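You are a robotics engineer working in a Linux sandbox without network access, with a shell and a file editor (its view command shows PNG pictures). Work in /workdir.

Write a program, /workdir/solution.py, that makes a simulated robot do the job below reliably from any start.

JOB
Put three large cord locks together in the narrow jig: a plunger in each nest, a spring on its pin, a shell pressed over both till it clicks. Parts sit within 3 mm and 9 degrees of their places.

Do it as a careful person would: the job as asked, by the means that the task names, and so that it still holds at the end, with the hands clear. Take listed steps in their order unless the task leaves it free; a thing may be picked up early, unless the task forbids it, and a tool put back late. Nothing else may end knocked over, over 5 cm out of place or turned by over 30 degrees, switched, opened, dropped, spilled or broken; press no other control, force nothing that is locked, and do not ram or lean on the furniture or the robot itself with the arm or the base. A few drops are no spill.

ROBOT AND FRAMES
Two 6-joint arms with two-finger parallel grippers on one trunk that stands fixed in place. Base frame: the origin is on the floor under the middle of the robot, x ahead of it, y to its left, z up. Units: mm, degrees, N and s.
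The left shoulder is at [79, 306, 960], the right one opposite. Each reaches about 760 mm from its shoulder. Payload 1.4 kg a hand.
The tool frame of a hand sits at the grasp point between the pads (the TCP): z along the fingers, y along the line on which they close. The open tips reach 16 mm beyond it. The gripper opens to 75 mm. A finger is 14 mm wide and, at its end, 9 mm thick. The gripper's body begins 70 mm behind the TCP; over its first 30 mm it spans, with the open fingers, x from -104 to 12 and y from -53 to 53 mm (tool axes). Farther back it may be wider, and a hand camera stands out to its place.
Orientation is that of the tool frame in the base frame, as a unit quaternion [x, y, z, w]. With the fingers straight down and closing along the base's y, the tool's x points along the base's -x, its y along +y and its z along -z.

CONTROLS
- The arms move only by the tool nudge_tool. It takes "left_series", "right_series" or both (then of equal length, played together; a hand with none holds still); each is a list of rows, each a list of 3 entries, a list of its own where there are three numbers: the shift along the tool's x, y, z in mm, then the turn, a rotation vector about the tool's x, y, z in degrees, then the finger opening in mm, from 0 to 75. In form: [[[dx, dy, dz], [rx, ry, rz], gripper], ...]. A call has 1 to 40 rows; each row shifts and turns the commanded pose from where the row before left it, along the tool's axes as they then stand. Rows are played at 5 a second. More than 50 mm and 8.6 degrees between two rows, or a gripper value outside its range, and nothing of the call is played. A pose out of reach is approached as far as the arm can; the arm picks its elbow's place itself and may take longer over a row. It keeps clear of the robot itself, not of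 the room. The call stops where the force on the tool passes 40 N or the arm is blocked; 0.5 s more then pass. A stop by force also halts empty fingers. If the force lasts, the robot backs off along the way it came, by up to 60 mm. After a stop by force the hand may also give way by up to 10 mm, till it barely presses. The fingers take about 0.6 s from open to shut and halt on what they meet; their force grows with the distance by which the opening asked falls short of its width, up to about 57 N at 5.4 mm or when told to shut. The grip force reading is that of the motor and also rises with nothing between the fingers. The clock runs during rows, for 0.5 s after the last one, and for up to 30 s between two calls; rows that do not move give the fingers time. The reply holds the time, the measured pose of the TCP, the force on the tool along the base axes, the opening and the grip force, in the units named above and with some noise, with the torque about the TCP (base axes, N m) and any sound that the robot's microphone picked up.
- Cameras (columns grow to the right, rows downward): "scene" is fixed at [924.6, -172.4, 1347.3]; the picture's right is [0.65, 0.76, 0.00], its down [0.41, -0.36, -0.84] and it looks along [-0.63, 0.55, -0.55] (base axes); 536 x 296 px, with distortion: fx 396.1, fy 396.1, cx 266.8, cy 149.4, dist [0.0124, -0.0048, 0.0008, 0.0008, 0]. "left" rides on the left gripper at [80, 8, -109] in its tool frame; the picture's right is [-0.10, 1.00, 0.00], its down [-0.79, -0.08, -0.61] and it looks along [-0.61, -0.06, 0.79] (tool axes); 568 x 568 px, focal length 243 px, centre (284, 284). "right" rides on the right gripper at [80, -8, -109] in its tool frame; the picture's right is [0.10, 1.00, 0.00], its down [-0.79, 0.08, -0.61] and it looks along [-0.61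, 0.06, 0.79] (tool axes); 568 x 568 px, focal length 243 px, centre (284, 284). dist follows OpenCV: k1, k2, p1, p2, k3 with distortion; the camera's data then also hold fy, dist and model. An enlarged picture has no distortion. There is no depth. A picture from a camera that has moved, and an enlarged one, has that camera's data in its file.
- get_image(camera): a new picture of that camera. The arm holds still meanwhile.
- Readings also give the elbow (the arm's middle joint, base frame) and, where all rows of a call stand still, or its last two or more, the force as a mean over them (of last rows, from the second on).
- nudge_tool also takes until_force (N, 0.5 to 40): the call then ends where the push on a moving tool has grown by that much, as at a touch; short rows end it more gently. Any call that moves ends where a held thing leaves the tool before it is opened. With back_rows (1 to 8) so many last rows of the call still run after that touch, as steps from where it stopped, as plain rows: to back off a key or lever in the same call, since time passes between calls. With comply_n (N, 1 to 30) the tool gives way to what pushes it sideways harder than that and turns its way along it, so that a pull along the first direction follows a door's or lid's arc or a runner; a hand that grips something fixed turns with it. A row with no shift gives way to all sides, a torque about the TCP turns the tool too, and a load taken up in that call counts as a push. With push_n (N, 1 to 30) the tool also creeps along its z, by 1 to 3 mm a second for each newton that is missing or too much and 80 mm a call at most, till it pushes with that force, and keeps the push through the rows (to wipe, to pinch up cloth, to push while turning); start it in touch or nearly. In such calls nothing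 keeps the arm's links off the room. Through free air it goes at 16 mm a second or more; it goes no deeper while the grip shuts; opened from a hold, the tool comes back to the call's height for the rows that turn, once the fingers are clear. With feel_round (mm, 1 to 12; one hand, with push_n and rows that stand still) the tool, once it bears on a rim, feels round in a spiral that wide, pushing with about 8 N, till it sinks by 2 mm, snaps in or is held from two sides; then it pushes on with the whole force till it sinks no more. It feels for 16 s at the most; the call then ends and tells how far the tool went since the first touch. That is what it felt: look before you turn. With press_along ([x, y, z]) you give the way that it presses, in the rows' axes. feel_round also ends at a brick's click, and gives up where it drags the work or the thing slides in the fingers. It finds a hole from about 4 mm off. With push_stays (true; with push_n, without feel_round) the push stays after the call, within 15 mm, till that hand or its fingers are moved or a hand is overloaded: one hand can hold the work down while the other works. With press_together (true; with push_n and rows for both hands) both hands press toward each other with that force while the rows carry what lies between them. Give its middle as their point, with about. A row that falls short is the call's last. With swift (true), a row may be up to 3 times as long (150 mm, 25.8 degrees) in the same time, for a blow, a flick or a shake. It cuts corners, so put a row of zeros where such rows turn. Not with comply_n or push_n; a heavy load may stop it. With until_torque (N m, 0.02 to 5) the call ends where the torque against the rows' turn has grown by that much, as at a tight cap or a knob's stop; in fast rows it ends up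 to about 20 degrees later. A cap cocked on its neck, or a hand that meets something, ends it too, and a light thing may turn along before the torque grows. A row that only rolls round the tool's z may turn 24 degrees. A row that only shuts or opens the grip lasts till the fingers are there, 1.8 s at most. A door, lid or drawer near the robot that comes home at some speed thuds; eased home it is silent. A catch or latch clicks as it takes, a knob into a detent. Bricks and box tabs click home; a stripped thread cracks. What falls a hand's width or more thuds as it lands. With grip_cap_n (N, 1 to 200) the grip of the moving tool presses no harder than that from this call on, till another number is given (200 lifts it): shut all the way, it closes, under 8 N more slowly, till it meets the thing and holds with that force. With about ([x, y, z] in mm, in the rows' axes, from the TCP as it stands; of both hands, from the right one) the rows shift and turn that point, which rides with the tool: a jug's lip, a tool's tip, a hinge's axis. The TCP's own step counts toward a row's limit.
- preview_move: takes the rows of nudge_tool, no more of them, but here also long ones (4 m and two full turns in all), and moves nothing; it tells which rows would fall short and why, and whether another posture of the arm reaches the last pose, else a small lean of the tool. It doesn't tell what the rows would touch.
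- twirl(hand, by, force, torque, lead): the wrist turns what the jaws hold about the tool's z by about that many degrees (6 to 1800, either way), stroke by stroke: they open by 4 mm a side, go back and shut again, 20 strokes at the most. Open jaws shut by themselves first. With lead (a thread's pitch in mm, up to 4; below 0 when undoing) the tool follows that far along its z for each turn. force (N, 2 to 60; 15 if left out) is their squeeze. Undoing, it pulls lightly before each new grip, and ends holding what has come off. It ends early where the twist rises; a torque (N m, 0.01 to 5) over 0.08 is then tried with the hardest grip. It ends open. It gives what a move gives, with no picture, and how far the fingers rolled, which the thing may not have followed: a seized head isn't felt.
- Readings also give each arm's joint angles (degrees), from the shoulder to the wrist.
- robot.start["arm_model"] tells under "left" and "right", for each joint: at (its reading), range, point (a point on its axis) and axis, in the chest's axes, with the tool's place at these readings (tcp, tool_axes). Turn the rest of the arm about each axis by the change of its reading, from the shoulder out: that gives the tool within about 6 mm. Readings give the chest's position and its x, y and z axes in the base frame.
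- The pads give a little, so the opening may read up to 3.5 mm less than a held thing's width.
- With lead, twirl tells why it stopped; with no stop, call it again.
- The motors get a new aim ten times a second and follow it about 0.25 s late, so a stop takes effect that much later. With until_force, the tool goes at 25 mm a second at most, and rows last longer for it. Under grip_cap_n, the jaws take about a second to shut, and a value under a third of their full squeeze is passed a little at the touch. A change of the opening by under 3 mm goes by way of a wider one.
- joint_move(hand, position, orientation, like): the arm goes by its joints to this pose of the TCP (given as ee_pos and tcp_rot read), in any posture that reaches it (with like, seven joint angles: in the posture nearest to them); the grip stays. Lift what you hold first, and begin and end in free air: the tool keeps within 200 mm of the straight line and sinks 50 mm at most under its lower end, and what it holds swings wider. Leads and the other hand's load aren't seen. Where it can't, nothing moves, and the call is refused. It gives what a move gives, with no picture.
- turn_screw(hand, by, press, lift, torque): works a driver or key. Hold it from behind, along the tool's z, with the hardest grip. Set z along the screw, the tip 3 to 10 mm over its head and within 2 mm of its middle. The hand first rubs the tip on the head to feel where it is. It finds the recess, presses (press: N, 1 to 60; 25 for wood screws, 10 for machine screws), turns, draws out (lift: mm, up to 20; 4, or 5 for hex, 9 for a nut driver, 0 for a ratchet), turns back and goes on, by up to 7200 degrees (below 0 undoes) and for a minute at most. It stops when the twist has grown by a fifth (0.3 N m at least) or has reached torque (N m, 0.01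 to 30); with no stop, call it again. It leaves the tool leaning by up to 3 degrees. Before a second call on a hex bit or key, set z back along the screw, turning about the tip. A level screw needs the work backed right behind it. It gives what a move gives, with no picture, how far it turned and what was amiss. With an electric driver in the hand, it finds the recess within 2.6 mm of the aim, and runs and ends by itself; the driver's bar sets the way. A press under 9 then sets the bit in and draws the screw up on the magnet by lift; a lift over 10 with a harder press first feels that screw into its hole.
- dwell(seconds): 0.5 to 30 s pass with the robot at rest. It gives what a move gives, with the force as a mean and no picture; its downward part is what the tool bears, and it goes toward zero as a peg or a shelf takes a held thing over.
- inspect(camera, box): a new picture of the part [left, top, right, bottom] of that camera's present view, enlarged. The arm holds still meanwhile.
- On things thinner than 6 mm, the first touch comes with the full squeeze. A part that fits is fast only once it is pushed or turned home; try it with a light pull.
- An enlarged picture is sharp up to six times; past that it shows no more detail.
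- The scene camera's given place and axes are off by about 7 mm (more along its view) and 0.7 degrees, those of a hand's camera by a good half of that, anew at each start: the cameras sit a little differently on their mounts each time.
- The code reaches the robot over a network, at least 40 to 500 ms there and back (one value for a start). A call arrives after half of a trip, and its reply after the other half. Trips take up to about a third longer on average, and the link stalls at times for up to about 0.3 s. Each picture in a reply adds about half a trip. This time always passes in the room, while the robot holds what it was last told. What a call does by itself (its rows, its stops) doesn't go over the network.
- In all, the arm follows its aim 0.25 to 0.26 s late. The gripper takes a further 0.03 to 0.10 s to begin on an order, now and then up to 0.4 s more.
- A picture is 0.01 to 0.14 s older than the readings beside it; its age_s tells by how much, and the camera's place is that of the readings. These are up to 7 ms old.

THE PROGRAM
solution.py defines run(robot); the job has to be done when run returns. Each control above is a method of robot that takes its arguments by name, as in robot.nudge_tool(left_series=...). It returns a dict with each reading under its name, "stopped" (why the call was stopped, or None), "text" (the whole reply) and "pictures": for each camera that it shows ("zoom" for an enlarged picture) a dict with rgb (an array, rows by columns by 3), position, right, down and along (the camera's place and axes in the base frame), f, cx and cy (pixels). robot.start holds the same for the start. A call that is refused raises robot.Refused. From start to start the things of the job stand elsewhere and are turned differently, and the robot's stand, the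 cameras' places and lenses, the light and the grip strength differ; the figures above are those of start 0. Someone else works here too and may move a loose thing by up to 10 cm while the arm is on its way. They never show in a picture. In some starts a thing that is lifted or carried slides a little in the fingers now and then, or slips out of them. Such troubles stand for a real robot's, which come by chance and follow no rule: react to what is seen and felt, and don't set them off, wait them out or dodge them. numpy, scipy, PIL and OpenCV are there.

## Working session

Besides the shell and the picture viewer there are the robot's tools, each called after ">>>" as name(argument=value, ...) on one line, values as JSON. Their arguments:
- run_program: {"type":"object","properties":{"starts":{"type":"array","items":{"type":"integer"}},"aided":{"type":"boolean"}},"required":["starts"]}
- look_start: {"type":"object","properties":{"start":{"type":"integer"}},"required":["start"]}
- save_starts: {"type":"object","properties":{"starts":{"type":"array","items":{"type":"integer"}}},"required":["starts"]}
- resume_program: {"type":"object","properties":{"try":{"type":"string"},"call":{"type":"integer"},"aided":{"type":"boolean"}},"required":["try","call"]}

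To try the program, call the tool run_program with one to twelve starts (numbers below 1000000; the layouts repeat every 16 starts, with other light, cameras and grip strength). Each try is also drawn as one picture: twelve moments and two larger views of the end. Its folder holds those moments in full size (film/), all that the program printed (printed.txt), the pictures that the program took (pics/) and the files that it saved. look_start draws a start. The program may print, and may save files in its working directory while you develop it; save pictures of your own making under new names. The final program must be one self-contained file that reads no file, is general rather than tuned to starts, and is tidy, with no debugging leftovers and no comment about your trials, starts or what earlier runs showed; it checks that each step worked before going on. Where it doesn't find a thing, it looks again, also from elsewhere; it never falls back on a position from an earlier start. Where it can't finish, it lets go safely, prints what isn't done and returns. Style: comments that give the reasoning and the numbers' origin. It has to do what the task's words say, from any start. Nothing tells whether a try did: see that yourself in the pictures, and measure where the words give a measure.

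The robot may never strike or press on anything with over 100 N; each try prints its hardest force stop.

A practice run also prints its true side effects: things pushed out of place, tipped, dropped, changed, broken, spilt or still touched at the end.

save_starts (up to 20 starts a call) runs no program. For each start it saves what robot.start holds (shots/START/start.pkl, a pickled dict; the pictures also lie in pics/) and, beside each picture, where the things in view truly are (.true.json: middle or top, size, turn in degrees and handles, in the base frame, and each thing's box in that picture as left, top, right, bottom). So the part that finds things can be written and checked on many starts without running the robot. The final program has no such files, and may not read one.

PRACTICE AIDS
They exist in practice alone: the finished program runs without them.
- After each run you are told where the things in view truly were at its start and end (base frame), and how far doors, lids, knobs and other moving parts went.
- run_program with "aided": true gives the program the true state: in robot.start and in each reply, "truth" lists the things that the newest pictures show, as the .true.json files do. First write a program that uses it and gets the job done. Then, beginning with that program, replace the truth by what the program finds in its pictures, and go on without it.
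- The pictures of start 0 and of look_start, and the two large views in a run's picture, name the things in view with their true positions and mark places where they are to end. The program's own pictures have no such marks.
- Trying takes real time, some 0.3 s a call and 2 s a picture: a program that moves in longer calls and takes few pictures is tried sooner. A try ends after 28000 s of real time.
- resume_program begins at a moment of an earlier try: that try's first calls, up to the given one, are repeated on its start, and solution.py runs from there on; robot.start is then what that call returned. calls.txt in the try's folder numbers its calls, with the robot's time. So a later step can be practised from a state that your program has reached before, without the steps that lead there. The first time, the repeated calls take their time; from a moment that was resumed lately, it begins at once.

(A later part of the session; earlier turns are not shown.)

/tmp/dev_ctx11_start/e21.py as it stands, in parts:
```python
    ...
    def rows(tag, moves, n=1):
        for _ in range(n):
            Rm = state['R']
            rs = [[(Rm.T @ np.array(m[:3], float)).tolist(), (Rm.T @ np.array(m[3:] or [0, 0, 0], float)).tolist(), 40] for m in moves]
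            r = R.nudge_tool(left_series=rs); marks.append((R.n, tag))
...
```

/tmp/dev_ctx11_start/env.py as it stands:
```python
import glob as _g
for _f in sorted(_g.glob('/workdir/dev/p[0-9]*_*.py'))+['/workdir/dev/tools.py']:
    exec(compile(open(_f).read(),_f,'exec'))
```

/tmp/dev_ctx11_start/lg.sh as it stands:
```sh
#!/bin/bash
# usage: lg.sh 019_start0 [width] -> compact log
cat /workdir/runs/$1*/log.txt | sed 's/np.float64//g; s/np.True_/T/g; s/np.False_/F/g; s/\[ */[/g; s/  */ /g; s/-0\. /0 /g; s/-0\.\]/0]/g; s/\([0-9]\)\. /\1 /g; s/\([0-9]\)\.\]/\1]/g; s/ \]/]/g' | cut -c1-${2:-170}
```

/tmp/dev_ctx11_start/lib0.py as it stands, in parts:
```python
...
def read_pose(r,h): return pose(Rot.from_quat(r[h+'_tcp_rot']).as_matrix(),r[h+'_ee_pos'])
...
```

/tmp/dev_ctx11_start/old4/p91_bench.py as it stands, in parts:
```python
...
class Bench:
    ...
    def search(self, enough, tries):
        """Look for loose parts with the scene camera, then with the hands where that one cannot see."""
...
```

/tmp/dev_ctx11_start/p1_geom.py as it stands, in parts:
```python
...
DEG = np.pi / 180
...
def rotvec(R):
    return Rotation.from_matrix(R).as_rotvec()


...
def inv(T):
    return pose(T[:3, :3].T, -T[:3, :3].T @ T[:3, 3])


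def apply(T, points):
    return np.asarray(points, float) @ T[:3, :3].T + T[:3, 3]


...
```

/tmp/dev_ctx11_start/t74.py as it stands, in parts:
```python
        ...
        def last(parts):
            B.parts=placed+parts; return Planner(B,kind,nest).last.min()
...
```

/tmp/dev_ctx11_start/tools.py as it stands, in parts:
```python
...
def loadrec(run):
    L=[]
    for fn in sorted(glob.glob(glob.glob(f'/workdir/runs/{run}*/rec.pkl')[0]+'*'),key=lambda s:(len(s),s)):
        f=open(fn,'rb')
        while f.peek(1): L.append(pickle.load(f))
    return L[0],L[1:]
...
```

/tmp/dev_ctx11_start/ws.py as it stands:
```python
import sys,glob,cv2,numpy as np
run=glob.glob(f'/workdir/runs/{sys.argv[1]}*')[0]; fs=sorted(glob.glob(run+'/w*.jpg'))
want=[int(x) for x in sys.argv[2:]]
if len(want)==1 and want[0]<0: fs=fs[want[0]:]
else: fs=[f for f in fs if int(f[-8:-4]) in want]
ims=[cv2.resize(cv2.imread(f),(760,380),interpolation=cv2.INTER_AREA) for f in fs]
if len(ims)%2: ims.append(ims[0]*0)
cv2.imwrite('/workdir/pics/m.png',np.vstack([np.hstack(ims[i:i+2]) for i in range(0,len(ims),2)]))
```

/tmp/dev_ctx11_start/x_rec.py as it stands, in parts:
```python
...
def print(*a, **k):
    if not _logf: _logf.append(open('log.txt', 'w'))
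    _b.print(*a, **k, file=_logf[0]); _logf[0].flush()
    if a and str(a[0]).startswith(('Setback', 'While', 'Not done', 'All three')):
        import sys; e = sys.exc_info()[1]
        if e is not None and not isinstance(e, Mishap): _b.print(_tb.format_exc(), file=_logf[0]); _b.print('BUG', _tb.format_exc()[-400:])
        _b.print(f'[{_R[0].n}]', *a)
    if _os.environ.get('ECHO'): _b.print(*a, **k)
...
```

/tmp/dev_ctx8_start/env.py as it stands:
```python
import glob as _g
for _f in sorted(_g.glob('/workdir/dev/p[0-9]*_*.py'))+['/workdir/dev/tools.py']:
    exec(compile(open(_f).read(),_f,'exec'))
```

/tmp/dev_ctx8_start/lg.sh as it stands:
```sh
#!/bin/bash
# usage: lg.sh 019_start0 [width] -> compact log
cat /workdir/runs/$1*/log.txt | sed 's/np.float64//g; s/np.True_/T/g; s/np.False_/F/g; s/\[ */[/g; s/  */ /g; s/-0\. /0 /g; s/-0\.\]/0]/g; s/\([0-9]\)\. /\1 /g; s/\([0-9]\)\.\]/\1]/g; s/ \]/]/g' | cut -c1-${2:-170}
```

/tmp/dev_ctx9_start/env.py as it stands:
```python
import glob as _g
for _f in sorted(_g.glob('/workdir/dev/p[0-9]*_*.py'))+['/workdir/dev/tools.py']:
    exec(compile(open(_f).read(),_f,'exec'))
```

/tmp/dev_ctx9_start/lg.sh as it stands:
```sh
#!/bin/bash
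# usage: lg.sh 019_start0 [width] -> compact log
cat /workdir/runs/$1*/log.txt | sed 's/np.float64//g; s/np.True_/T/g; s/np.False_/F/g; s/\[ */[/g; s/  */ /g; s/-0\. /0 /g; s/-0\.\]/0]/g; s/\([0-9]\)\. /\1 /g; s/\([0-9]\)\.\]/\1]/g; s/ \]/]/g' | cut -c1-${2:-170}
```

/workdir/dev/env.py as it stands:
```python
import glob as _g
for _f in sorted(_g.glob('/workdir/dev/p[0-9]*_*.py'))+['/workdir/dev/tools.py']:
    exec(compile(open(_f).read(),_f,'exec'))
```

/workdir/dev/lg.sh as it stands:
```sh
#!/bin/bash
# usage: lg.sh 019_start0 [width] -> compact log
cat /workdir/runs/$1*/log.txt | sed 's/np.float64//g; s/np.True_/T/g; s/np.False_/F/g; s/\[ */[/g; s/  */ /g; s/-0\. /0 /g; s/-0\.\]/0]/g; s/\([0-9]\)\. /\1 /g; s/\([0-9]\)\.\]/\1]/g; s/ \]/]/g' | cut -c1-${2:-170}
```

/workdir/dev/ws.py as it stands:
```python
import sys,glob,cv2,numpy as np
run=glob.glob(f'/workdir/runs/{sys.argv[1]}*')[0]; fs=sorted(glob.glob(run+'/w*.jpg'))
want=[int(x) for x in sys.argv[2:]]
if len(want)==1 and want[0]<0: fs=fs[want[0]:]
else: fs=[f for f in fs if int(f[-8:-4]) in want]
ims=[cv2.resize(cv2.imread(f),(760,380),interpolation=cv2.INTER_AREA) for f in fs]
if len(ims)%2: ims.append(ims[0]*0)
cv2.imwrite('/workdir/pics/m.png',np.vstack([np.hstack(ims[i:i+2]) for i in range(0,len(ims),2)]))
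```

```bash
cd /workdir/dev; ./lg.sh 029_start44 170 | awk '/FETCH plunger 0/{p=1} p' | sed -n 1,42p;  ./lg.sh 029_start44 170 | awk '/examine 243/{p=1} p' | sed -n 1,32p
```

```text
FETCH plunger 0 t=10 call 27
 grasp left cost 7.1 (seat 3.6) [140.3 -246 11.4] axis [1 0 0] tilt 27 rough False stroke None cpu 0
 fix 29 left 0.95
 fix 31 left 0.95
 obs 35 jigo- brdo95 fngs100 m2.7+0.2
 obs 35 plo92 pls100 | pl [0.3 0.9 0.5] [0 0.3 0.6]
 confirm 35 plunger [139.4 -245.7 11.9] up [0 0 1] doubt 0.0 nest None home False moved [0.3 0.9 0.5]
 grasp left cost 7.1 (seat 3.6) [139.4 -245.7 11.9] axis [1 0 0] tilt 27 rough False stroke None cpu 0
 obs 38 jigo99 brdo92 fngs100 pls100 plo93 m1.9-0.3
 at 19.7 miss [0.9 -0.2 -1.2 0 0.5 0.6] side -1.3 F1 n1 
 obs 42 jigo98 brdo92 fngs100 pls100 plo94 m1.8-0.1
 at 19.7 miss [-0.1 -0.3 -1.1 0.1 0.4 0.4] side -0.5 F1 n2 
 obs 45 jigo96 brdo89 fngs94 pls- plo94 m1.6-0.2
 at 0.0 miss [-0.1 -0.1 -1.3 0.1 0.2 0.3] side -0.5 F2 n1 
 grip 46 0 29.3 
 obs 49 jigo92 brdo87 fngs100 pls- plo90 m1.9+0.7
 target t=81 final True [-68.5 0 28.8] up [0 0 1] tilt 27 cpu 0
 fix 51 left 0.96
 obs 53 jigo94 brdo- fngs- pls- plo87 m2.0+0.3
 obs 56 jigo92 brdo- fngs- pls- plo91 m1.9+0.1
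 at 10.0 miss [1.3 1.6 2.1 -0.4 -0.2 -0.1] side -0.7 F2 n1 
 obs 61 jigo87 brdo- fngs- pls- plo90 m1.9+0.0
 at 10.0 miss [-0.3 0.4 0.3 -0.5 -0.2 0] side 0.4 F1 n3 
 obs 64 jigo90 brdo- fngs- pls- plo91 m1.9+0.1
 at 1.0 miss [0.7 3.7 5.4 0.5 -0.5 0] side 0.4 F5 n1 
 BLOCKED
 obs 68 jigo88 brdo- fngs- pls- plo92 m1.9-0.0
 at 10.0 miss [0.4 0 0.7 -0.3 -0.3 -0.1] side -0.4 F1 n1 
 obs 71 jigo89 brdo- fngs- pls- plo90 m1.9+0.1
 at 1.0 miss [0.8 1.1 4.2 0 -0.4 -0.1] side -0.5 F6 n1 
 BLOCKED
 obs 75 jigo92 brdo- fngs- pls- plo92 m1.9+0.1
 at 10.0 miss [0.5 1.2 2.2 0.3 -0.4 0] side -0.2 F0 n1 
 obs 85 jigo85 brdo- fngs- pls- plo91 m2.0+0.2
 at 10.0 miss [1.8 0.4 -1.4 -0.2 -0.2 -0.1] side -1.6 F1 n8 
 obs 89 jigo85 brdo- fngs- pls- plo90 m1.9+0.1
 at 10.0 miss [0.7 0.5 0 -0.5 -0.2 -0.1] side -0.5 F1 n2 
 obs 92 jigo90 brdo- fngs- pls- plo90 m1.9+0.1
 at 1.0 miss [1.4 2.8 5.4 0.4 -0.5 0] side -0.5 F5 n1 
 BLOCKED
 obs 96 jigo86 brdo- fngs- pls- plo92 m1.9+0.0
 at 10.0 miss [-0.1 0 0.6 -0.2 -0.3 0] side 0.1 F1 n1 
 examine 243 0 [('plunger', True, False, '[-0.4 -0.2 -0.2]')]
FETCH spring 0 t=335 call 243
 grasp left cost 2.3 (seat 2.1) [-200.7 -98.5 8.4] axis [-1 0 0] tilt 33 rough False stroke None cpu 0
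 fix 245 left 0.91
 obs 249 jigo- brdo- fngs70 m2.0+0.0
 obs 249 spo100 sps100
 confirm 249 spring [-200 -98.5 8.3] up [0 0 1] doubt 0.0 nest None home False moved [0 -0.7 -0.1]
 grasp left cost 2.3 (seat 2.1) [-200 -98.5 8.3] axis [-1 0 0] tilt 33 rough False stroke None cpu 0
 obs 252 jigo- brdo- fngs96 sps91 spo100 m1.9-0.0
 at 14.1 miss [-3.8 1 -0.1 -0.6 0.6 -0.1] side 2.9 F2 n1 
 obs 257 jigo- brdo- fngs79 sps97 spo100 m1.9+0.0
 at 14.1 miss [-1.2 1.2 -0.2 -0.3 0.6 0] side 0.7 F1 n3 
 obs 260 jigo- brdo- fngs81 sps- spo100 m1.9-0.1
 at 0.0 miss [-1.3 -0.4 -0.8 0 0.7 -0.2] side 0.7 F2 n1 
 grip 261 0 3.8 
 obs 264 jigo- brdo- fngs97 sps- spo100 | sp [-0.5 0 -0.8] [0 0 0] m1.9-0.3
 target t=366 final True [-68.9 -0.2 40.4] up [0 0 1] tilt 32 cpu 0
 fix 266 left 0.96
 obs 268 jigo90 brdo- fngs- pls98 plo89 sps- spo91 m2.0-0.0
 obs 271 jigo90 brdo- fngs- pls- plo91 sps- spo100 m1.9-0.1
 at 12.3 miss [0.6 0.4 0.2 0.3 0.3 -0.2] side -0.4 F1 n1 
 obs 274 jigo88 brdo- fngs- m1.9-0.1
 at 5.0 miss [1.8 5 4.7 1 0.1 -0.2] side -0.3 F3 n1 
 BLOCKED
 obs 278 jigo90 brdo- fngs- pls- plo93 sps- spo100 m1.9-0.1
 at 12.3 miss [-0.4 -1.2 0.2 -0.4 0.4 -0.3] side 0.0 F1 n1 
 obs 281 jigo89 brdo- fngs- m1.9-0.0
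 at 5.0 miss [0.5 4.6 4.8 1 0.1 -0.2] side 0.8 F4 n1 
 BLOCKED
 obs 285 jigo91 brdo- fngs- pls- plo92 sps- spo98 m2.0+0.0
 at 12.3 miss [0.8 -1.1 -0.6 -0.2 0.5 -0.2] side -1.0 F1 n1 
 obs 289 jigo90 brdo- fngs- pls- plo91 sps- spo100 m1.9-0.2
```

```bash
cd /workdir/dev; python ws.py 029_start37 84 88 99 102; ./lg.sh 029_start37 170 | grep -A1 "grip [0-9]* 0 [34]"; ./lg.sh 029_start44 170 | grep -A1 "grip [0-9]* 0 [34]"; for r in 028_start20 028_start22; do ./lg.sh $r 170 | grep -A1 "grip [0-9]* 0 [34]"; done; cat /tmp/d37.txt /tmp/d44.txt; cat rp.py
```

```text
 grip 85 0 3.9 
 obs 88 jigo- brdo96 fngs96 sps100 spo86 | sp [-0.6 0 -1] [0 0 0] m-0.3-0.0
--
 grip 196 0 40.1 
 obs 199 jigo- brdo- fngs97 shs95 sho93 m-0.5-0.0
--
 grip 358 0 3.7 
 obs 361 jigo- brdo- fngs99 sps100 spo100 m-0.3-0.1
 grip 261 0 3.8 
 obs 264 jigo- brdo- fngs97 sps- spo100 | sp [-0.5 0 -0.8] [0 0 0] m1.9-0.3
--
 grip 360 0 40.1 
 obs 363 jigo95 brdo95 fngs94 shs- sho91 | sh [-0.8 -0.1 0.8] [1 0.2 -0.6] m1.9+0.7
--
 grip 778 0 3.6 
 obs 781 jigo- brdo87 fngs81 sps- spo99 | sp [-0.6 0 -0.9] [0 0 0] m1.9+0.0
--
 grip 829 0 4.0 
 obs 832 jigo- brdo- fngs99 sps- spo100 m-1.8-0.0
--
 grip 869 0 4.1 
 obs 872 jigo94 brdo- fngs- sps- spo85 | sp [-1.5 -0.2 -0.7] [0 -5.5 -0.2] m2.0-0.0
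--
 grip 903 0 4.0 
 obs 906 jigo- brdo83 fngs98 sps97 spo99 m-1.4-0.0
--
 grip 964 0 40.3 
 obs 967 jigo- brdo97 fngs- shs- sho87 m1.9-0.1
--
 grip 1113 0 3.7 
 obs 1116 jigo- brdo84 fngs93 sps100 spo100 m-1.4-0.0
--
 grip 1149 0 4.2 
 obs 1152 jigo95 brdo92 fngs99 sps- spo98 m1.8+0.4
--
 grip 1205 0 40.2 
 obs 1208 jigo- brdo- fngs96 shs97 sho94 m1.7-1.0
--
 grip 1286 0 40.4 
 obs 1289 jigo- brdo- fngs100 shs- sho91 | sh [-0.9 -0.1 -0.1] [0.8 0.3 -0.4] m1.8-0.1
--
 grip 1325 0 40.5 
 obs 1328 jigo91 brdo80 fngs81 shs100 sho97 m1.7-0.0
 grip 85 0 3.6 
 obs 88 jigo- brdo- fngs94 sps100 spo100 m-0.2-0.1
--
 grip 185 0 3.7 
 obs 188 jigo64 brdo- fngs99 sps100 spo75 m-0.8+0.2
--
 grip 360 0 3.7 
 obs 363 jigo97 brdo81 fngs96 sps- spo92 | sp [-1.2 0 -1.2] [0 0 0] m1.5-0.1
--
 grip 556 0 3.6 
 obs 559 jigo- brdo- fngs87 sps98 spo100 | sp [-2.2 0 2.2] [0 0 0] m-1.0-0.0
 grip 78 0 4.0 
 obs 81 jigo- brdo- fngs95 sps- spo89 m-2.1-0.0
--
 grip 270 0 3.6 
 obs 273 jigo81 brdo79 fngs88 sps100 spo99 | sp [-0.5 0 -0.7] [0 0 0] m-2.4-1.1
--
 grip 453 0 3.9 
 obs 456 jigo- brdo89 fngs87 sps- spo99 | sp [-1.1 0 -1.3] [0 0 0] m-1.8-0.0
--
 grip 524 0 39.9 
 obs 527 jigo91 brdo75 fngs0 shs97 sho97 m0.7+0.8
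--
 grip 559 0 40.0 
 obs 562 jigo- brdo85 fngs86 shs99 sho93 m-1.9+0.3
# usage: rp.py <run> <from> <to> : rows and readings of the nudge calls
from env import *
st,L=loadrec(sys.argv[1])
for n in range(int(sys.argv[2]),int(sys.argv[3])+1):
    nm,k,r=L[n-1]
    if nm=='nudge_tool':
        h=list(k)[0].split('_')[0]; rows=k[h+'_series']
        print(n,h,len(rows),'len',round(sum(norm(x[0]) for x in rows)),'pos',r[h+'_ee_pos'],'q',r[h+'_joint angles'],'F',r[h+'_ft_force'],r['stopped'] and 'STOP')
```

View /workdir/pics/m.png

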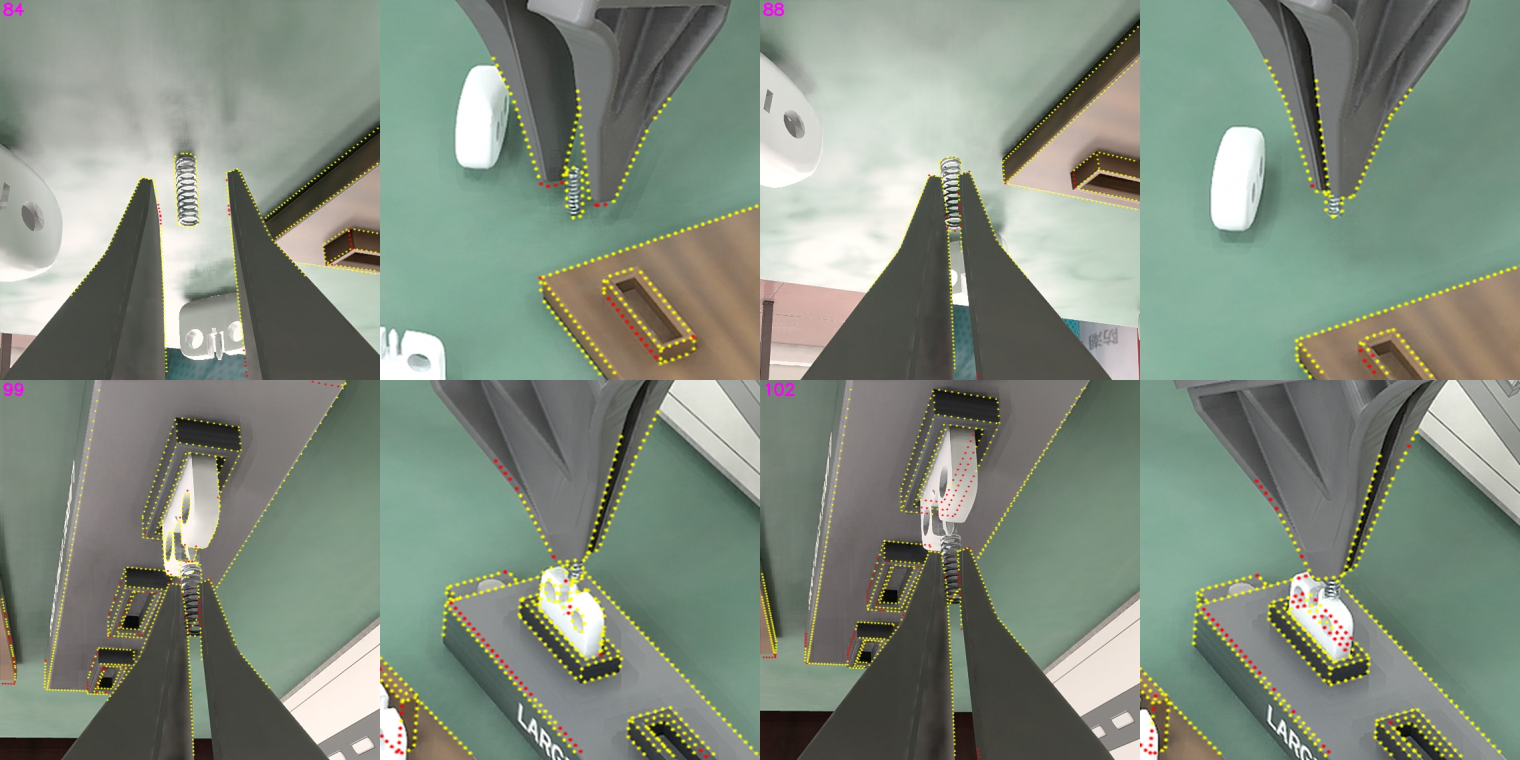

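```bash
cd /workdir/dev; export OMP_NUM_THREADS=1; cat > v5.py <<'EOF'
from env import *
for run in sys.argv[1:]:
    st,L=loadrec(run); last={}
    for n,(nm,k,r) in enumerate(L,1):
        if nm=='nudge_tool':
            h=list(k)[0].split('_')[0]; rows=k[h+'_series']; T=read_pose(r,h)
            if rows[0][2]==0 and last[h][1]>0:
                D=inv(last[h][0])@T; tip=apply(D,[0,0,12])-[0,0,12]
                own=[x for x in L[n-3:n-1] if x[1].get('camera')==h]
                print(run,n,h,'w',r[h+'_width'],'tip(tool)',tip.round(2),'base',(last[h][0][:3,:3]@tip).round(2),'rot',(rotvec(D[:3,:3])/DEG).round(2),'row0',np.round(rows[0][0],2),np.round(rows[0][1],2))
            last[h]=T,rows[-1][2]
    del L
EOF
timeout 400 python v5.py 029_start37 029_start44 028_start22; cat /tmp/d37.txt /tmp/d44.txt; free -m
```

```text
029_start37 40 left w 5.4 tip(tool) [ 0.37 -0.44  0.24] base [-0.25  0.41 -0.39] rot [ 0.22 -0.1  -0.33] row0 [0. 0. 0.] [0. 0. 0.]
029_start37 85 left w 3.9 tip(tool) [0.07 0.07 0.43] base [ 0.04 -0.16 -0.41] rot [ 0.33  0.13 -0.09] row0 [0. 0. 0.] [0. 0. 0.]
029_start37 196 left w 40.1 tip(tool) [ 0.44  0.17 -0.09] base [-0.22  0.35 -0.24] rot [-0.15  0.31  0.05] row0 [0. 0. 0.] [0. 0. 0.]
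029_start37 246 left w 5.3 tip(tool) [ 0.94 -0.14 -0.38] base [-0.9  -0.29 -0.4 ] rot [-0.06 -0.01  0.15] row0 [0. 0. 0.] [0. 0. 0.]
029_start37 358 left w 3.7 tip(tool) [-0.37  0.82  0.24] base [-0.03  0.92  0.09] rot [-0.17  0.09 -0.05] row0 [0. 0. 0.] [0. 0. 0.]
029_start37 392 left w 11.4 tip(tool) [-0.08  0.3   0.47] base [ 0.35 -0.16 -0.42] rot [ 0.19  0.28 -0.11] row0 [0. 0. 0.] [0. 0. 0.]
029_start37 426 left w 11.4 tip(tool) [-0.1  -0.2   0.34] base [ 0.09 -0.37 -0.13] rot [-0.08  0.18 -0.01] row0 [0. 0. 0.] [0. 0. 0.]
029_start44 46 left w 29.3 tip(tool) [ 0.14 -0.    0.26] base [-0.  -0.  -0.3] rot [0. 0. 0.] row0 [0. 0. 0.] [0. 0. 0.]
029_start44 261 left w 3.8 tip(tool) [ 0.57  0.34 -0.05] base [-0.33 -0.5  -0.3 ] rot [-0.15 -0.    0.05] row0 [0. 0. 0.] [0. 0. 0.]
029_start44 360 left w 40.1 tip(tool) [ 0.34 -0.73 -0.16] base [-0.44 -0.68 -0.12] rot [-0.06  0.25  0.14] row0 [0. 0. 0.] [0. 0. 0.]
029_start44 410 left w 29.5 tip(tool) [0.15 0.84 0.02] base [ 0.59  0.61 -0.11] rot [ 0.01  0.08 -0.11] row0 [0. 0. 0.] [0. 0. 0.]
029_start44 512 right w 5.1 tip(tool) [-0.28  0.33 -0.11] base [0.18 0.29 0.28] rot [ 0.05  0.12 -0.18] row0 [0. 0. 0.] [0. 0. 0.]
029_start44 546 right w 29.5 tip(tool) [-0.52  0.06  0.38] base [-0.51  0.39  0.1 ] rot [-0.06  0.03 -0.14] row0 [0. 0. 0.] [0. 0. 0.]
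029_start44 778 left w 3.6 tip(tool) [-0.17 -0.18 -0.72] base [ 0.12 -0.31  0.69] rot [-0.38  0.11  0.12] row0 [0. 0. 0.] [0. 0. 0.]
029_start44 829 right w 4.0 tip(tool) [0.1  0.2  0.25] base [ 0.16  0.17 -0.24] rot [ 0.17  0.23 -0.22] row0 [0. 0. 0.] [0. 0. 0.]
029_start44 869 left w 4.1 tip(tool) [ 0.09 -0.4  -0.05] base [-0.12 -0.4  -0.01] rot [ 0.    0.11 -0.  ] row0 [0. 0. 0.] [0. 0. 0.]
029_start44 903 right w 4.0 tip(tool) [-1.75  0.29  0.3 ] base [-0.59  1.38  0.99] rot [-0.44  0.04  0.  ] row0 [0. 0. 0.] [0. 0. 0.]
029_start44 964 left w 40.3 tip(tool) [0.86 0.29 0.09] base [-0.21  0.73 -0.52] rot [-0.06  0.14  0.03] row0 [0. 0. 0.] [0. 0. 0.]
029_start44 1113 right w 3.7 tip(tool) [-0.18  0.22  0.02] base [-0.22  0.12  0.13] rot [-0.11 -0.18  0.14] row0 [0. 0. 0.] [0. 0. 0.]
029_start44 1149 left w 4.2 tip(tool) [ 0.12 -0.76 -0.4 ] base [ 0.21 -0.82  0.19] rot [ 0.1   0.04 -0.04] row0 [0. 0. 0.] [0. 0. 0.]
029_start44 1205 left w 40.2 tip(tool) [0.08 0.51 0.12] base [-0.53  0.   -0.09] rot [-0.13 -0.03  0.13] row0 [0. 0. 0.] [0. 0. 0.]
029_start44 1286 left w 40.4 tip(tool) [ 0.12 -1.07 -0.59] base [ 0.01 -1.21  0.2 ] rot [ 0.08 -0.03  0.21] row0 [0. 0. 0.] [0. 0. 0.]
029_start44 1325 left w 40.5 tip(tool) [0.2  0.53 0.16] base [-0.14  0.53 -0.22] rot [-0.14  0.22 -0.09] row0 [0. 0. 0.] [0. 0. 0.]
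028_start22 42 left w 5.2 tip(tool) [-0.76 -0.16 -0.29] base [0.31 0.15 0.75] rot [-0.1  -0.32  0.37] row0 [0. 0. 0.] [0. 0. 0.]
028_start22 78 left w 4.0 tip(tool) [ 0.47 -0.37 -0.08] base [-0.13  0.51 -0.29] rot [ 0.14 -0.04 -0.06] row0 [0. 0. 0.] [0. 0. 0.]
028_start22 153 right w 11.5 tip(tool) [-0.23  0.32  0.19] base [-0.21  0.39 -0.01] rot [-0.01  0.1   0.17] row0 [0. 0. 0.] [0. 0. 0.]
028_start22 188 left w 11.5 tip(tool) [ 0.36 -0.1   0.32] base [-0.1  -0.03 -0.48] rot [ 0.11 -0.16  0.12] row0 [0. 0. 0.] [0. 0. 0.]
028_start22 235 left w 5.4 tip(tool) [-0.18 -0.1   0.24] base [ 0.3 -0.  -0.1] rot [0. 0. 0.] row0 [0. 0. 0.] [0. 0. 0.]
028_start22 270 left w 3.6 tip(tool) [-0.39  0.45  0.04] base [0.48 0.3  0.19] rot [ 0.02  0.11 -0.01] row0 [0. 0. 0.] [0. 0. 0.]
028_start22 310 right w 11.6 tip(tool) [-0.03 -0.04  0.12] base [ 0.08 -0.   -0.11] rot [-0.03  0.11  0.01] row0 [0. 0. 0.] [0. 0. 0.]
028_start22 346 left w 11.6 tip(tool) [ 0.67 -0.1  -0.67] base [-0.45  0.84  0.05] rot [ 0.13  0.33 -0.19] row0 [0. 0. 0.] [0. 0. 0.]
028_start22 392 right w 5.3 tip(tool) [ 0.79 -0.66  0.8 ] base [-0.33 -0.6  -1.11] rot [ 0.01  0.14 -0.  ] row0 [0. 0. 0.] [0. 0. 0.]
028_start22 423 left w 5.4 tip(tool) [-0.67 -0.98 -0.27] base [-0.34 -1.06  0.48] rot [0.   0.26 0.11] row0 [0. 0. 0.] [0. 0. 0.]
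028_start22 453 left w 3.9 tip(tool) [-0.48  0.1  -0.1 ] base [-0.1  -0.29  0.4 ] rot [ 0.04  0.02 -0.18] row0 [0. 0. 0.] [0. 0. 0.]
028_start22 524 right w 39.9 tip(tool) [ 0.24 -0.41 -0.12] base [ 0.1  -0.48  0.  ] rot [-0.08 -0.05  0.13] row0 [0. 0. 0.] [0. 0. 0.]
028_start22 559 left w 40.0 tip(tool) [ 0.1  -1.01 -0.09] base [-0.82 -0.6  -0.02] rot [0.08 0.11 0.08] row0 [0. 0. 0.] [0. 0. 0.]
               total        used        free      shared  buff/cache   available
Mem:            3987         672        2018          13        1526        3314
Swap:              0           0           0
```

```bash
cd /workdir/dev; cat > ins.py <<'EOF'
import sys,subprocess,re
for run in sys.argv[1:]:
    L=subprocess.run(['./lg.sh',run,'200'],capture_output=True,text=True).stdout.splitlines(); cur=None
    for l in L:
        if l.startswith('FETCH'): kind=l.split()[1:3]
        if l.startswith(' grasp'): arm=l.split()[1]; ax=re.search(r'axis (\[.*?\])',l).group(1)
        if l.startswith(' target') and 'True' in l:
            cur=True; print(); print(run,*kind,arm,ax,re.search(r'tilt \d+',l).group(0),end=': ')
        elif l.startswith(' target'): cur=None
        elif cur and l.startswith(' at '):
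            h=float(l.split()[1]); m=re.search(r'\[(.*?)\]',l).group(1).split()[:3]
            if h in(1.0,5.0,19.0,11.5): print(f'({",".join(m)})',end='')
        elif cur and 'BLOCKED' in l: print('B',end=' ')
        elif l.startswith((' grip','Setback')): cur=None
print()
EOF
python ins.py 028_start20 028_start22 029_start37 029_start44; cat /tmp/d37.txt /tmp/d44.txt
```

```text
028_start20 plunger 2 left [0 1 0] tilt 50: (1,0,1.4)
028_start20 spring 2 left [0.8 0.6 0] tilt 48: (-0.4,-0.3,-2.8)B 
028_start20 spring 2 left [0.8 0.6 0] tilt 48: 
028_start20 spring 2 left [-0.6 0.8 0] tilt 48: (-0.2,-0.3,0)
028_start20 shell 2 left [0 -1 0] tilt 52: (-0.3,-0.2,0.5)(0.3,0.2,0.7)
028_start20 plunger 1 left [0 -1 0] tilt 45: (1,-0.1,1.7)
028_start20 spring 1 right [-0.6 0.8 0] tilt 45: (1.2,3.6,4.8)B (-0.1,-1,0.9)
028_start20 shell 1 left [0 -1 0] tilt 36: (0,-0.3,0.5)(-0.5,-0.5,1.5)
028_start20 plunger 0 left [-1 0 0] tilt 42: (-0.7,0,0.8)
028_start20 spring 0 left [1 0 0] tilt 44: (2.7,0.3,4.1)B (1.9,0.2,3.8)B (1.6,0.2,4)B (2.4,-0.1,3.9)B (1.4,-0.3,3.7)B (1.7,-0.3,3.9)B (0.7,-0.1,0.9)
028_start20 shell 0 left [0 -1 0] tilt 56: (0.6,0.6,1.4)(-0.8,-0.3,1)
028_start22 plunger 2 left [0 1 0] tilt 50: (1.4,-0.1,1.7)
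028_start22 spring 2 left [0.9 -0.5 0] tilt 48: (-0.2,0.1,-1)
028_start22 shell 2 left [0 -1 0] tilt 51: (0.5,0.3,-1.7)(0.3,0.2,-0.6)
028_start22 plunger 1 left [0 1 0] tilt 36: (0.8,0,1.5)
028_start22 spring 1 left [0.3 0.9 0] tilt 36: (0,-0.2,-0.9)
028_start22 shell 1 left [0 -1 0] tilt 36: (-0.3,-0.1,-0.7)(-1,-0.1,-0.4)
028_start22 plunger 0 left [0 -1 0] tilt 21: (-0.2,-0.1,1)
028_start22 spring 0 left [0.8 -0.6 0] tilt 42: (3.4,1.3,2.5)B (0.8,0.3,0.4)
028_start22 shell 0 left [-1 0 0] tilt 42: (0.2,4.3,5.8)B (-0.2,0.8,0.3)(-0.4,0.8,-0.2)
029_start37 plunger 0 left [0 -1 0] tilt 32: (0.6,-0.2,1.8)
029_start37 spring 0 left [1 -0.2 0] tilt 30: (3.1,1.1,3.1)B (3,1.9,4.5)B (2.3,1.3,3.2)B (3.3,2,3.1)B (2.4,1.2,3)B (3.1,1.8,4.6)B (0.2,0.2,0)
029_start37 shell 0 left [1 0 0] tilt 47: (0.9,1,-0.9)(-0.5,0.8,0)
029_start37 plunger 1 left [0 1 0] tilt 45: (0.8,0.2,2.2)
029_start37 spring 1 left [-0.5 0.9 0] tilt 42: (0.5,-0.1,0.1)
029_start37 shell 1 left [0 -1 0] tilt 45: 
029_start37 shell 1 left [0 -1 0] tilt 45: (-0.5,-0.8,-0.2)(0.7,-0.1,-0.2)
029_start44 plunger 0 left [1 0 0] tilt 27: (0.7,3.7,5.4)B (0.8,1.1,4.2)B (1.4,2.8,5.4)B (0.7,2.7,5.5)B (1,2.2,5.4)B (0.2,0.7,4.5)B (1.3,2.2,4.4)B (0.3,2.3,5.3)B 
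029_start44 plunger 0 left [1 0 0] tilt 27: (0.6,2.6,5.4)B (1,3.4,5.4)B (0.8,3.9,5.4)B (1.1,3.4,5.4)B (1.5,3.4,5.3)B (1.6,3.7,5.3)B (0.7,1.7,1.2)
029_start44 spring 0 left [-1 0 0] tilt 32: (1.8,5,4.7)B (0.5,4.6,4.8)B (1.3,3.8,4.9)B (1.6,5.5,4.8)B (0.8,2.9,5.1)B (1.4,4.5,5.1)B (-0.2,0.2,-0.5)
029_start44 shell 0 left [1 0 0] tilt 27: (0,0.2,-1.4)(0.2,1,0.4)
029_start44 plunger 1 left [1 0 0] tilt 39: (1.1,0.7,4)B (1.3,1.9,4.3)B (0.9,1,4.5)B (2.3,4.8,5.3)B (2.3,4.5,5.3)B (0.4,0.1,1)
029_start44 plunger 2 right [-1 0 0] tilt 46: (-3.2,5.3,5.9)B (-2.5,3.8,6.1)B (-3.2,4.4,5.9)B (-2.8,5.9,6.3)B (-3.1,5.4,5.9)B (-2.6,4.9,6)B (-3.4,4.2,6.4)B (-2.7,5.2,6.1)B 
029_start44 plunger 2 right [-1 0 0] tilt 47: (-3.2,5.1,6)B (-0.1,0.1,4.7)B (-2.1,3,6)B (-3,5.3,6.5)B (-1,-1.3,0)
029_start44 spring 1 left [-1 0.2 0] tilt 33: (0.5,0,0.5)
029_start44 spring 1 right [0.2 1 0] tilt 51: (-2.3,2.6,4.7)B (-0.1,-0.2,-1.7)
029_start44 spring 2 right [-1 -0.2 0] tilt 45: (-1.6,4.1,4.9)B (0.3,-0.7,-1.1)
029_start44 shell 1 left [1 0 0] tilt 34: 
029_start44 spring 1 left [-0.6 0.8 0] tilt 44: (0.9,5.3,5.5)B (-0.1,0.1,1.8)
029_start44 shell 1 left [1 0 0] tilt 36: 
029_start44 shell 2 left [1 0 0] tilt 43: (0.9,0.6,-0.2)(0.6,0.1,0.2)
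```

```bash
cd /workdir/dev; ./lg.sh 029_start44 130 | awk '/FETCH plunger 2/{p=1} p' | grep -v "^ fix\|^ obs\|^ seek\|spring? True\|^ at 10.0\|^ at 1.0\|BLOCKED\|^ at 12.3" | head -190
```

```text
FETCH plunger 2 t=688 call 496
 grasp right cost 19.7 (seat 3.9) [233.5 -92.1 11.4] axis [0 -1 0] tilt 54 rough False stroke None cpu 17
 confirm 505 plunger [232.7 -92.7 11.6] up [0 0 1] doubt 0.0 nest None home False moved [-0.6 0.8 0.2]
 grasp right cost 19.5 (seat 3.9) [232.7 -92.7 11.6] axis [0 -1 0] tilt 54 rough False stroke None cpu 0
 at 16.1 miss [2 -0.5 0.9 -0.3 0.1 -0.3] side 0.0 F2 n1 
 at 0.0 miss [-0.9 0.9 0.2 -0.5 0.2 -0.2] side 0.0 F3 n1 
 grip 512 0 5.1 
 target t=745 final False [85 -259 11.4] up [0 0 1] tilt 54 cpu 0
 at 5.0 miss [-2.1 1.2 2.1 1.6 0.5 -0.2] side 0.5 F4 n1 
 at 5.0 miss [-0.4 0.2 1.5 -0.1 -0.3 0.2] side 0.2 F4 n1 
 slide 527 [0 0 -6.2] [0.3 0.5 3.6] None
 grip 528 14.1 14.1 
 confirm 533 plunger [82.7 -257 11.8] up [0 0 1] doubt 0.0 nest None home False moved [2.1 1.7 -1.3]
FETCH plunger 2 t=772 call 533
 grasp right cost 6.6 (seat 3.9) [82.7 -257 11.8] axis [1 0 0] tilt 45 rough False stroke None cpu 0
 confirm 539 plunger [84.8 -258.6 11.6] up [0 0 1] doubt 0.0 nest None home False moved [-1.6 -2.1 -0.2]
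 grasp right cost 6.8 (seat 3.9) [84.8 -258.6 11.6] axis [-1 0 0] tilt 45 rough False stroke None cpu 0
 at 20.5 miss [0.4 1.1 0 -0.1 0 0.1] side -0.6 F1 n1 
 at 0.0 miss [1 1.5 0.4 -0.2 -0.1 0.2] side -0.8 F2 n1 
 grip 546 0 29.5 
 target t=798 final True [68.5 0 28.8] up [0 0 1] tilt 46 cpu 0
Setback: the plunger did not go in
 target t=959 final True [68.5 0 28.8] up [0 0 1] tilt 47 cpu 0
 grip 758 38.5 38.4 
 examine 761 2 [('plunger', True, False, '[0 -0.6 0.1]')]
FETCH spring 1 t=1093 call 761
 grasp left cost 2.4 (seat 1.9) [-127.8 -82.8 8.4] axis [-1 0.2 0] tilt 33 rough False stroke None cpu 0
 confirm 768 spring [-127.3 -82.9 8.1] up [0 0 1] doubt 0.0 nest None home False moved [-0.1 -0.6 -0.2]
 grasp left cost 2.6 (seat 1.9) [-127.3 -82.9 8.1] axis [-1 0.2 0] tilt 33 rough False stroke None cpu 0
 at 14.1 miss [-2.9 1 0.6 -0.1 -0.4 -0.1] side 2.6 F1 n1 
 at 14.1 miss [-1.6 0.7 -0.7 0 -0.5 0] side 0.9 F1 n1 
 at 0.0 miss [-1 -0.3 0.3 0 -0.3 -0.2] side 1.0 F1 n1 
 grip 778 0 3.6 
 target t=1132 final True [0.3 -0.1 40.3] up [0 0 1] tilt 33 cpu 0
 at 5.0 miss [0.5 0 0.5 0.2 0.3 -0.5] side -0.5 F1 n1 
 grip 796 12.6 12.6 
 spring? False [0 0 0 0 0 0 0]
 examine 799 1 [('plunger', True, False, '[0.2 -0.1 -0.3]')]
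review t=1159
 note 816 cpu 13 unsure set()
 found spring [1.2 17.7 19.4] up [0 1 0] doubt 0.0 nest None home False
FETCH spring 1 t=1169 call 816
 grasp right cost 4.7 (seat 1.4) [201.9 -58.7 8.4] axis [0.2 1 0] tilt 51 rough False stroke None cpu 0
 confirm 822 spring [201.4 -59 8.4] up [0 0 1] doubt 0.0 nest None home False moved [-0.2 0.5 0]
 grasp right cost 4.7 (seat 1.4) [201.4 -59 8.4] axis [0.2 1 0] tilt 51 rough False stroke None cpu 0
 at 14.8 miss [0 -0.3 -0.3 -0.3 -0.2 -0.3] side -0.1 F3 n1 
 at 0.0 miss [-0.7 0.1 -0.1 -0.3 0 -0.5] side -0.1 F4 n1 
 grip 829 0 4.0 
 target t=1208 final True [0.3 -0.1 40.2] up [0 0 1] tilt 51 cpu 0
 at 5.0 miss [-2.3 2.6 4.7 1 0.7 0.1] side 0.4 F3 n1 
 at 5.0 miss [-0.1 -0.2 -1.7 -0.3 -0.1 0.3] side 0.2 F4 n1 
 grip 850 13.0 12.5 
 examine 853 1 [('plunger', True, False, '[0 -0.3 -0.2]'), ('spring', True, False, '[0 -0.3 -0.2]')]
FETCH spring 2 t=1234 call 853
 grasp left cost 37.2 (seat 1.1) [1.2 17.7 19.4] axis [1 0 0] tilt 36 rough True stroke None cpu 12
 confirm 861 spring [0.8 16.6 19.4] up [0 1 0] doubt 0.0 nest None home False moved [-1.1 0.5 0]
 grasp left cost 38.3 (seat 1.1) [0.8 16.6 19.4] axis [1 0 0] tilt 36 rough True stroke None cpu 3
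 at 8.5 miss [0.9 -0.1 -0.8 0.1 0.3 0.2] side -0.5 F1 n2 
 at 0.0 miss [-0.4 -0.9 -1.2 0.2 0 0.2] side -0.9 F2 n1 
 grip 869 0 4.1 
 target t=1284 final False [205 -214 2.6] up [0 1 0] tilt 31 cpu 0
 at 5.0 miss [0.2 -2 3.2 -0.1 -1.6 0.4] side -1.6 F2 n1 
 at 5.0 miss [2.8 -1.6 0.4 -0.6 2.1 -0.2] side -3.1 F1 n1 
 slide 883 [0 0 -4.8] [-4 4.5 6.7] None
 grip 884 12.8 12.5 
 confirm 889 spring [192.5 -213.9 8.5] up [0 0 1] doubt 0.0 nest None home False moved [1.3 15.1 4.3]
FETCH spring 2 t=1304 call 889
 grasp right cost 1.7 (seat 1.1) [192.5 -213.9 8.5] axis [-1 -0.2 0] tilt 45 rough False stroke None cpu 0
 confirm 896 spring [191.7 -214.1 8.7] up [0 0 1] doubt 0.0 nest None home False moved [-0.2 0.9 0.2]
 grasp right cost 1.7 (seat 1.1) [191.7 -214.1 8.7] axis [-1 -0.2 0] tilt 45 rough False stroke None cpu 0
 at 14.6 miss [0.1 2 -0.2 -0.4 0 -0.6] side 0.0 F1 n1 
 at 0.0 miss [0.1 0.2 -0.6 0.1 -0.1 -1] side -0.5 F3 n1 
 grip 903 0 4.0 
 target t=1338 final True [68.4 -0.6 40.6] up [0 0 1] tilt 45 cpu 0
 at 5.0 miss [-1.6 4.1 4.9 0.9 0.3 -0.6] side -0.3 F4 n1 
 at 5.0 miss [0.3 -0.7 -1.1 -0.2 -0.1 -0.4] side 0.1 F2 n1 
 grip 942 13.0 12.8 
 examine 945 2 [('plunger', True, False, '[0.1 -0.2 -0.1]'), ('spring', True, False, '[0.1 -0.2 -0.1]')]
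FETCH shell 1 t=1401 call 945
 grasp left cost 7.7 (seat 4.0) [14.2 -276.2 14] axis [1 0 0] tilt 33 rough False stroke None cpu 0
 confirm 952 shell [13.7 -275.6 14.6] up [0.1 0 1] doubt 0.0 nest None home False moved [0.6 0.5 0.6]
 grasp left cost 7.6 (seat 4.0) [13.7 -275.6 14.6] axis [1 0 0] tilt 34 rough False stroke None cpu 0
 at 29.0 miss [-1.6 -2 -3.2 0 0 -0.2] side -2.3 F2 n1 
 at 29.0 miss [-1 -0.5 -0.2 -0.1 0.1 -0.4] side -0.6 F1 n3 
 at 0.0 miss [-1.6 1.4 -1.5 -0.3 -0.3 -0.5] side 1.1 F1 n1 
 grip 964 0 40.3 
 target t=1443 final True [0 -0.3 38.2] up [0 0 1] tilt 34 cpu 0
 spring? False [0 0 0 0 0 0 0]
Setback: the spring is not on its pin
 target t=1454 final False [-215 -109 14] up [0 0 1] tilt 34 cpu 10
 at 5.0 miss [-2.2 -3.1 3.4 -0.4 0 0.5] side 1.8 F1 n1 
 at 5.0 miss [-3 -0.9 3.1 0.6 -0.1 0.6] side 2.9 F1 n1 
 at 5.0 miss [-1.5 -1.3 1.3 -0.1 0.3 0.4] side 1.3 F2 n1 
 slide 989 [0 0 -6] [-2.4 0.6 6.5] None
 grip 990 48.1 48.3 
 confirm 995 shell [-215.9 -106.2 14] up [-0.1 0 1] doubt 0.0 nest None home False moved [3.6 -0.9 -1.7]
 spring? False [0 0 0 0 0 0 0]
 examine 999 1 [('plunger', True, False, '[0.2 -0.5 -0.2]')]
review t=1499
 note 1016 cpu 16 unsure set()
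 found spring [209.2 -214.8 2.6] up [0 1 0] doubt 0.0 nest None home False
FETCH spring 1 t=1510 call 1016
 grasp right cost 6.1 (seat 1.9) [209.2 -214.8 2.6] axis [1 0 0] tilt 36 rough False stroke None cpu 0
 confirm 1022 spring [208.7 -215 2.6] up [0 1 0] doubt 0.0 nest None home False moved [-0.2 0.5 0]
 grasp right cost 6.1 (seat 1.9) [208.7 -215 2.6] axis [1 0 0] tilt 36 rough False stroke None cpu 0
 at 8.1 miss [0.4 -0.7 0.4 -0.2 -0.1 1.1] side 0.7 F3 n1 
 at 0.0 miss [5.3 0.3 -5.5 0.7 1.5 1.8] side 1.0 F13 n1 
 at 8.1 miss [0.1 0.4 1 0.1 -0.5 -0.3] side 0.6 F4 n2 
 at 0.0 miss [4.5 1.5 -5.2 0.5 0.9 0.4] side 0.4 F13 n1 
 at 8.1 miss [1 0.8 0.3 -0.1 -0.3 -0.5] side 0.8 F3 n1 
 at 0.0 miss [4.5 1 -5 0.1 1.1 0] side 0.6 F11 n1 
 at 8.1 miss [0.5 0.6 -0.3 -0.4 -0.2 -0.6] side 0.2 F2 n1 
 at 0.0 miss [3.9 1.8 -5 0.1 1.2 0] side -0.1 F12 n1 
Setback: the fingers did not get round the spring
FETCH spring 1 t=1574 call 1052
 grasp right cost 10.2 (seat 1.9) [208.3 -215.1 2.6] axis [1 0 0] tilt 36 rough False stroke None cpu 12
 confirm 1058 spring [208.5 -215 2.6] up [0 1 0] doubt 0.0 nest None home False moved [0 -0.2 0]
 grasp right cost 10.1 (seat 1.9) [208.5 -215 2.6] axis [1 0 0] tilt 36 rough False stroke None cpu 0
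 at 8.1 miss [0 0.2 -0.4 0.2 -0.5 0.1] side -0.3 F3 n1 
 at 0.0 miss [3.7 2.4 -5.5 0.4 0.5 -0.2] side -0.6 F12 n1 
 at 8.1 miss [-1.5 1.4 0.3 -0.2 -0.7 -0.7] side -1.2 F5 n1 
 at 8.1 miss [-0.6 0.4 0.8 -0.1 -0.5 -0.8] side -0.1 F6 n1 
 at 0.0 miss [3.8 1.3 -5.3 0.4 0.4 -0.3] side -0.2 F14 n1 
 at 8.1 miss [-0.1 1.5 1.1 -0.2 -0.8 -1.1] side 0.4 F5 n1 
 at 0.0 miss [4.2 2.4 -5.2 0.1 0.4 -0.6] side -0.0 F11 n1 
 at 8.1 miss [-1.2 1.8 0.1 -0.3 -0.8 -1] side -1.1 F6 n1 
 at 8.1 miss [-1.1 0.1 0.5 -0.3 -0.8 -1] side -0.5 F4 n1 
 at 0.0 miss [3.5 1.3 -5.8 0.3 0.4 -0.2] side -0.9 F14 n1 
Setback: the fingers did not get round the spring
FETCH spring 1 t=1631 call 1093
 grasp right cost 14.0 (seat 1.9) [208.3 -215 2.6] axis [-1 0 0] tilt 52 rough False stroke None cpu 13
 confirm 1099 spring [207.9 -215.3 3] up [0 1 0] doubt 0.0 nest None home False moved [-0.3 0.4 0.4]
 grasp right cost 13.5 (seat 1.9) [207.9 -215.3 3] axis [-1 0 0] tilt 51 rough False stroke None cpu 0
 at 9.0 miss [0.4 2.1 0.9 -0.4 -0.4 0.3] side 0.8 F2 n1 
 at 0.0 miss [-2.3 0.4 -0.1 -0.3 -0.8 -0.1] side 1.4 F5 n1 
 at 9.0 miss [1.3 2 -0.1 0.2 -0.8 -0.1] side -0.5 F2 n1 
 at 0.0 miss [-1.4 -0.3 -1 0 -1.4 0] side 0.0 F8 n1 
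 grip 1113 0 3.7 
 target t=1674 final False [70 -259 8.4] up [0 0 1] tilt 37 cpu 0
 at 5.0 miss [-0.6 0 1.9 0.3 -0.8 0] side 0.5 F3 n1 
 slide 1125 [0 0 -6.5] [-3 -1.3 5.1] None
 grip 1126 12.5 12.8 
 confirm 1131 spring [68.3 -257.3 8.5] up [0 0 1] doubt 0.0 nest None home False moved [0.9 0 -0.9]
FETCH spring 1 t=1696 call 1131
 grasp left cost 3.1 (seat 1.9) [68.3 -257.3 8.5] axis [-0.6 0.8 0] tilt 45 rough False stroke None cpu 0
 confirm 1139 spring [68.5 -257.2 8.8] up [0 0 1] doubt 0.0 nest None home False moved [0 -0.2 0.3]
 grasp left cost 3.1 (seat 1.9) [68.5 -257.2 8.8] axis [-0.6 0.8 0] tilt 45 rough False stroke None cpu 0
 at 14.6 miss [-2.3 -0.2 0.6 -0.5 0.6 0.6] side 2.1 F0 n1 
 at 14.6 miss [-1.1 1.4 -0.5 -0.3 0.6 0.8] side 0.3 F2 n1 
 at 0.0 miss [-1.3 -0.7 -0.9 0 0.7 0.5] side 0.3 F2 n1 
 grip 1149 0 4.2 
 target t=1736 final True [0.2 -0.5 40.3] up [0 0 1] tilt 44 cpu 0
 at 5.0 miss [0.9 5.3 5.5 1.2 -0.4 0] side 1.2 F4 n1 
 at 5.0 miss [-0.1 0.1 1.8 0 0.1 -0.1] side 0.1 F2 n1 
 grip 1179 13.2 12.7 
 examine 1182 1 [('plunger', True, False, '[0.4 0.3 -0.5]'), ('spring', True, False, '[0.5 0.3 -0.5]')]
FETCH shell 1 t=1778 call 1182
 grasp left cost 6.0 (seat 4.0) [-215.9 -106.2 14] axis [-1 0 0] tilt 37 rough False stroke None cpu 0
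 confirm 1188 shell [-216.1 -106.3 14.2] up [0.1 0 1] doubt 0.0 nest None home False moved [-0.1 0.1 0.1]
 grasp left cost 6.1 (seat 4.0) [-216.1 -106.3 14.2] axis [1 0 0] tilt 37 rough False stroke None cpu 0
 at 29.6 miss [-2.7 0.6 -1.3 0 0.5 0.1] side 1.4 F1 n1 
 at 29.6 miss [-1.4 -0.1 -0.3 -0.1 0.5 0.3] side 0.9 F2 n1 
 at 0.0 miss [-2.2 -0.6 -0.8 0.1 0.3 -0.3] side 1.4 F2 n1 
 at 29.6 miss [-0.5 -0.3 -0.8 0 0.4 0.3] side -0.0 F1 n1 
 at 0.0 miss [-0.5 -1.2 -0.4 0.3 0.3 -0.2] side 0.4 F1 n1 
 grip 1205 0 40.2 
 target t=1816 final True [0.5 0.3 37.9] up [0 0 1] tilt 36 cpu 0
Setback: the shell is not where it should be
Setback: the shell is not where it should be
Setback: the shell is not where it should be
Setback: the shell is not where it should be
Setback: the shell is not where it should be
Setback: the shell is not where it should be
 PUT AWAY
 slide 1237 [0 0 -2.5] [0.1 0.3 2.8] None
 slide 1238 [0 0 -2.5] [-2.2 0 2.7] None
 slide 1239 [0 0 -2.5] [-0.5 0.3 3.4] None
 slide 1240 [0 0 -2.5] [0.6 -0.6 2.1] None
 slide 1241 [0 0 -2.5] [-0.1 1 2.5] None
 slide 1242 [0 0 -2.5] [-1.9 0.3 2.3] None
 slide 1243 [0 0 -2.5] [0.3 0 3] None
 slide 1244 [0 0 -2.5] [-0.2 -0.3 3] None
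 slide 1245 [0 0 -2.5] [-1 -0.4 2.8] None
 slide 1246 [0 0 -2.5] [-1.1 1.3 2.8] None
 slide 1247 [0 0 -2.5] [-1.7 0.7 2.9] None
 slide 1248 [0 0 -2.5] [0.3 1.1 3.3] None
 slide 1249 [0 0 -2.5] [-2.6 1.8 2.6] None
 slide 1250 [0 0 -2.5] [-4.6 -0.2 5.8] None
 grip 1251 48.3 48.2 
review t=1885
```

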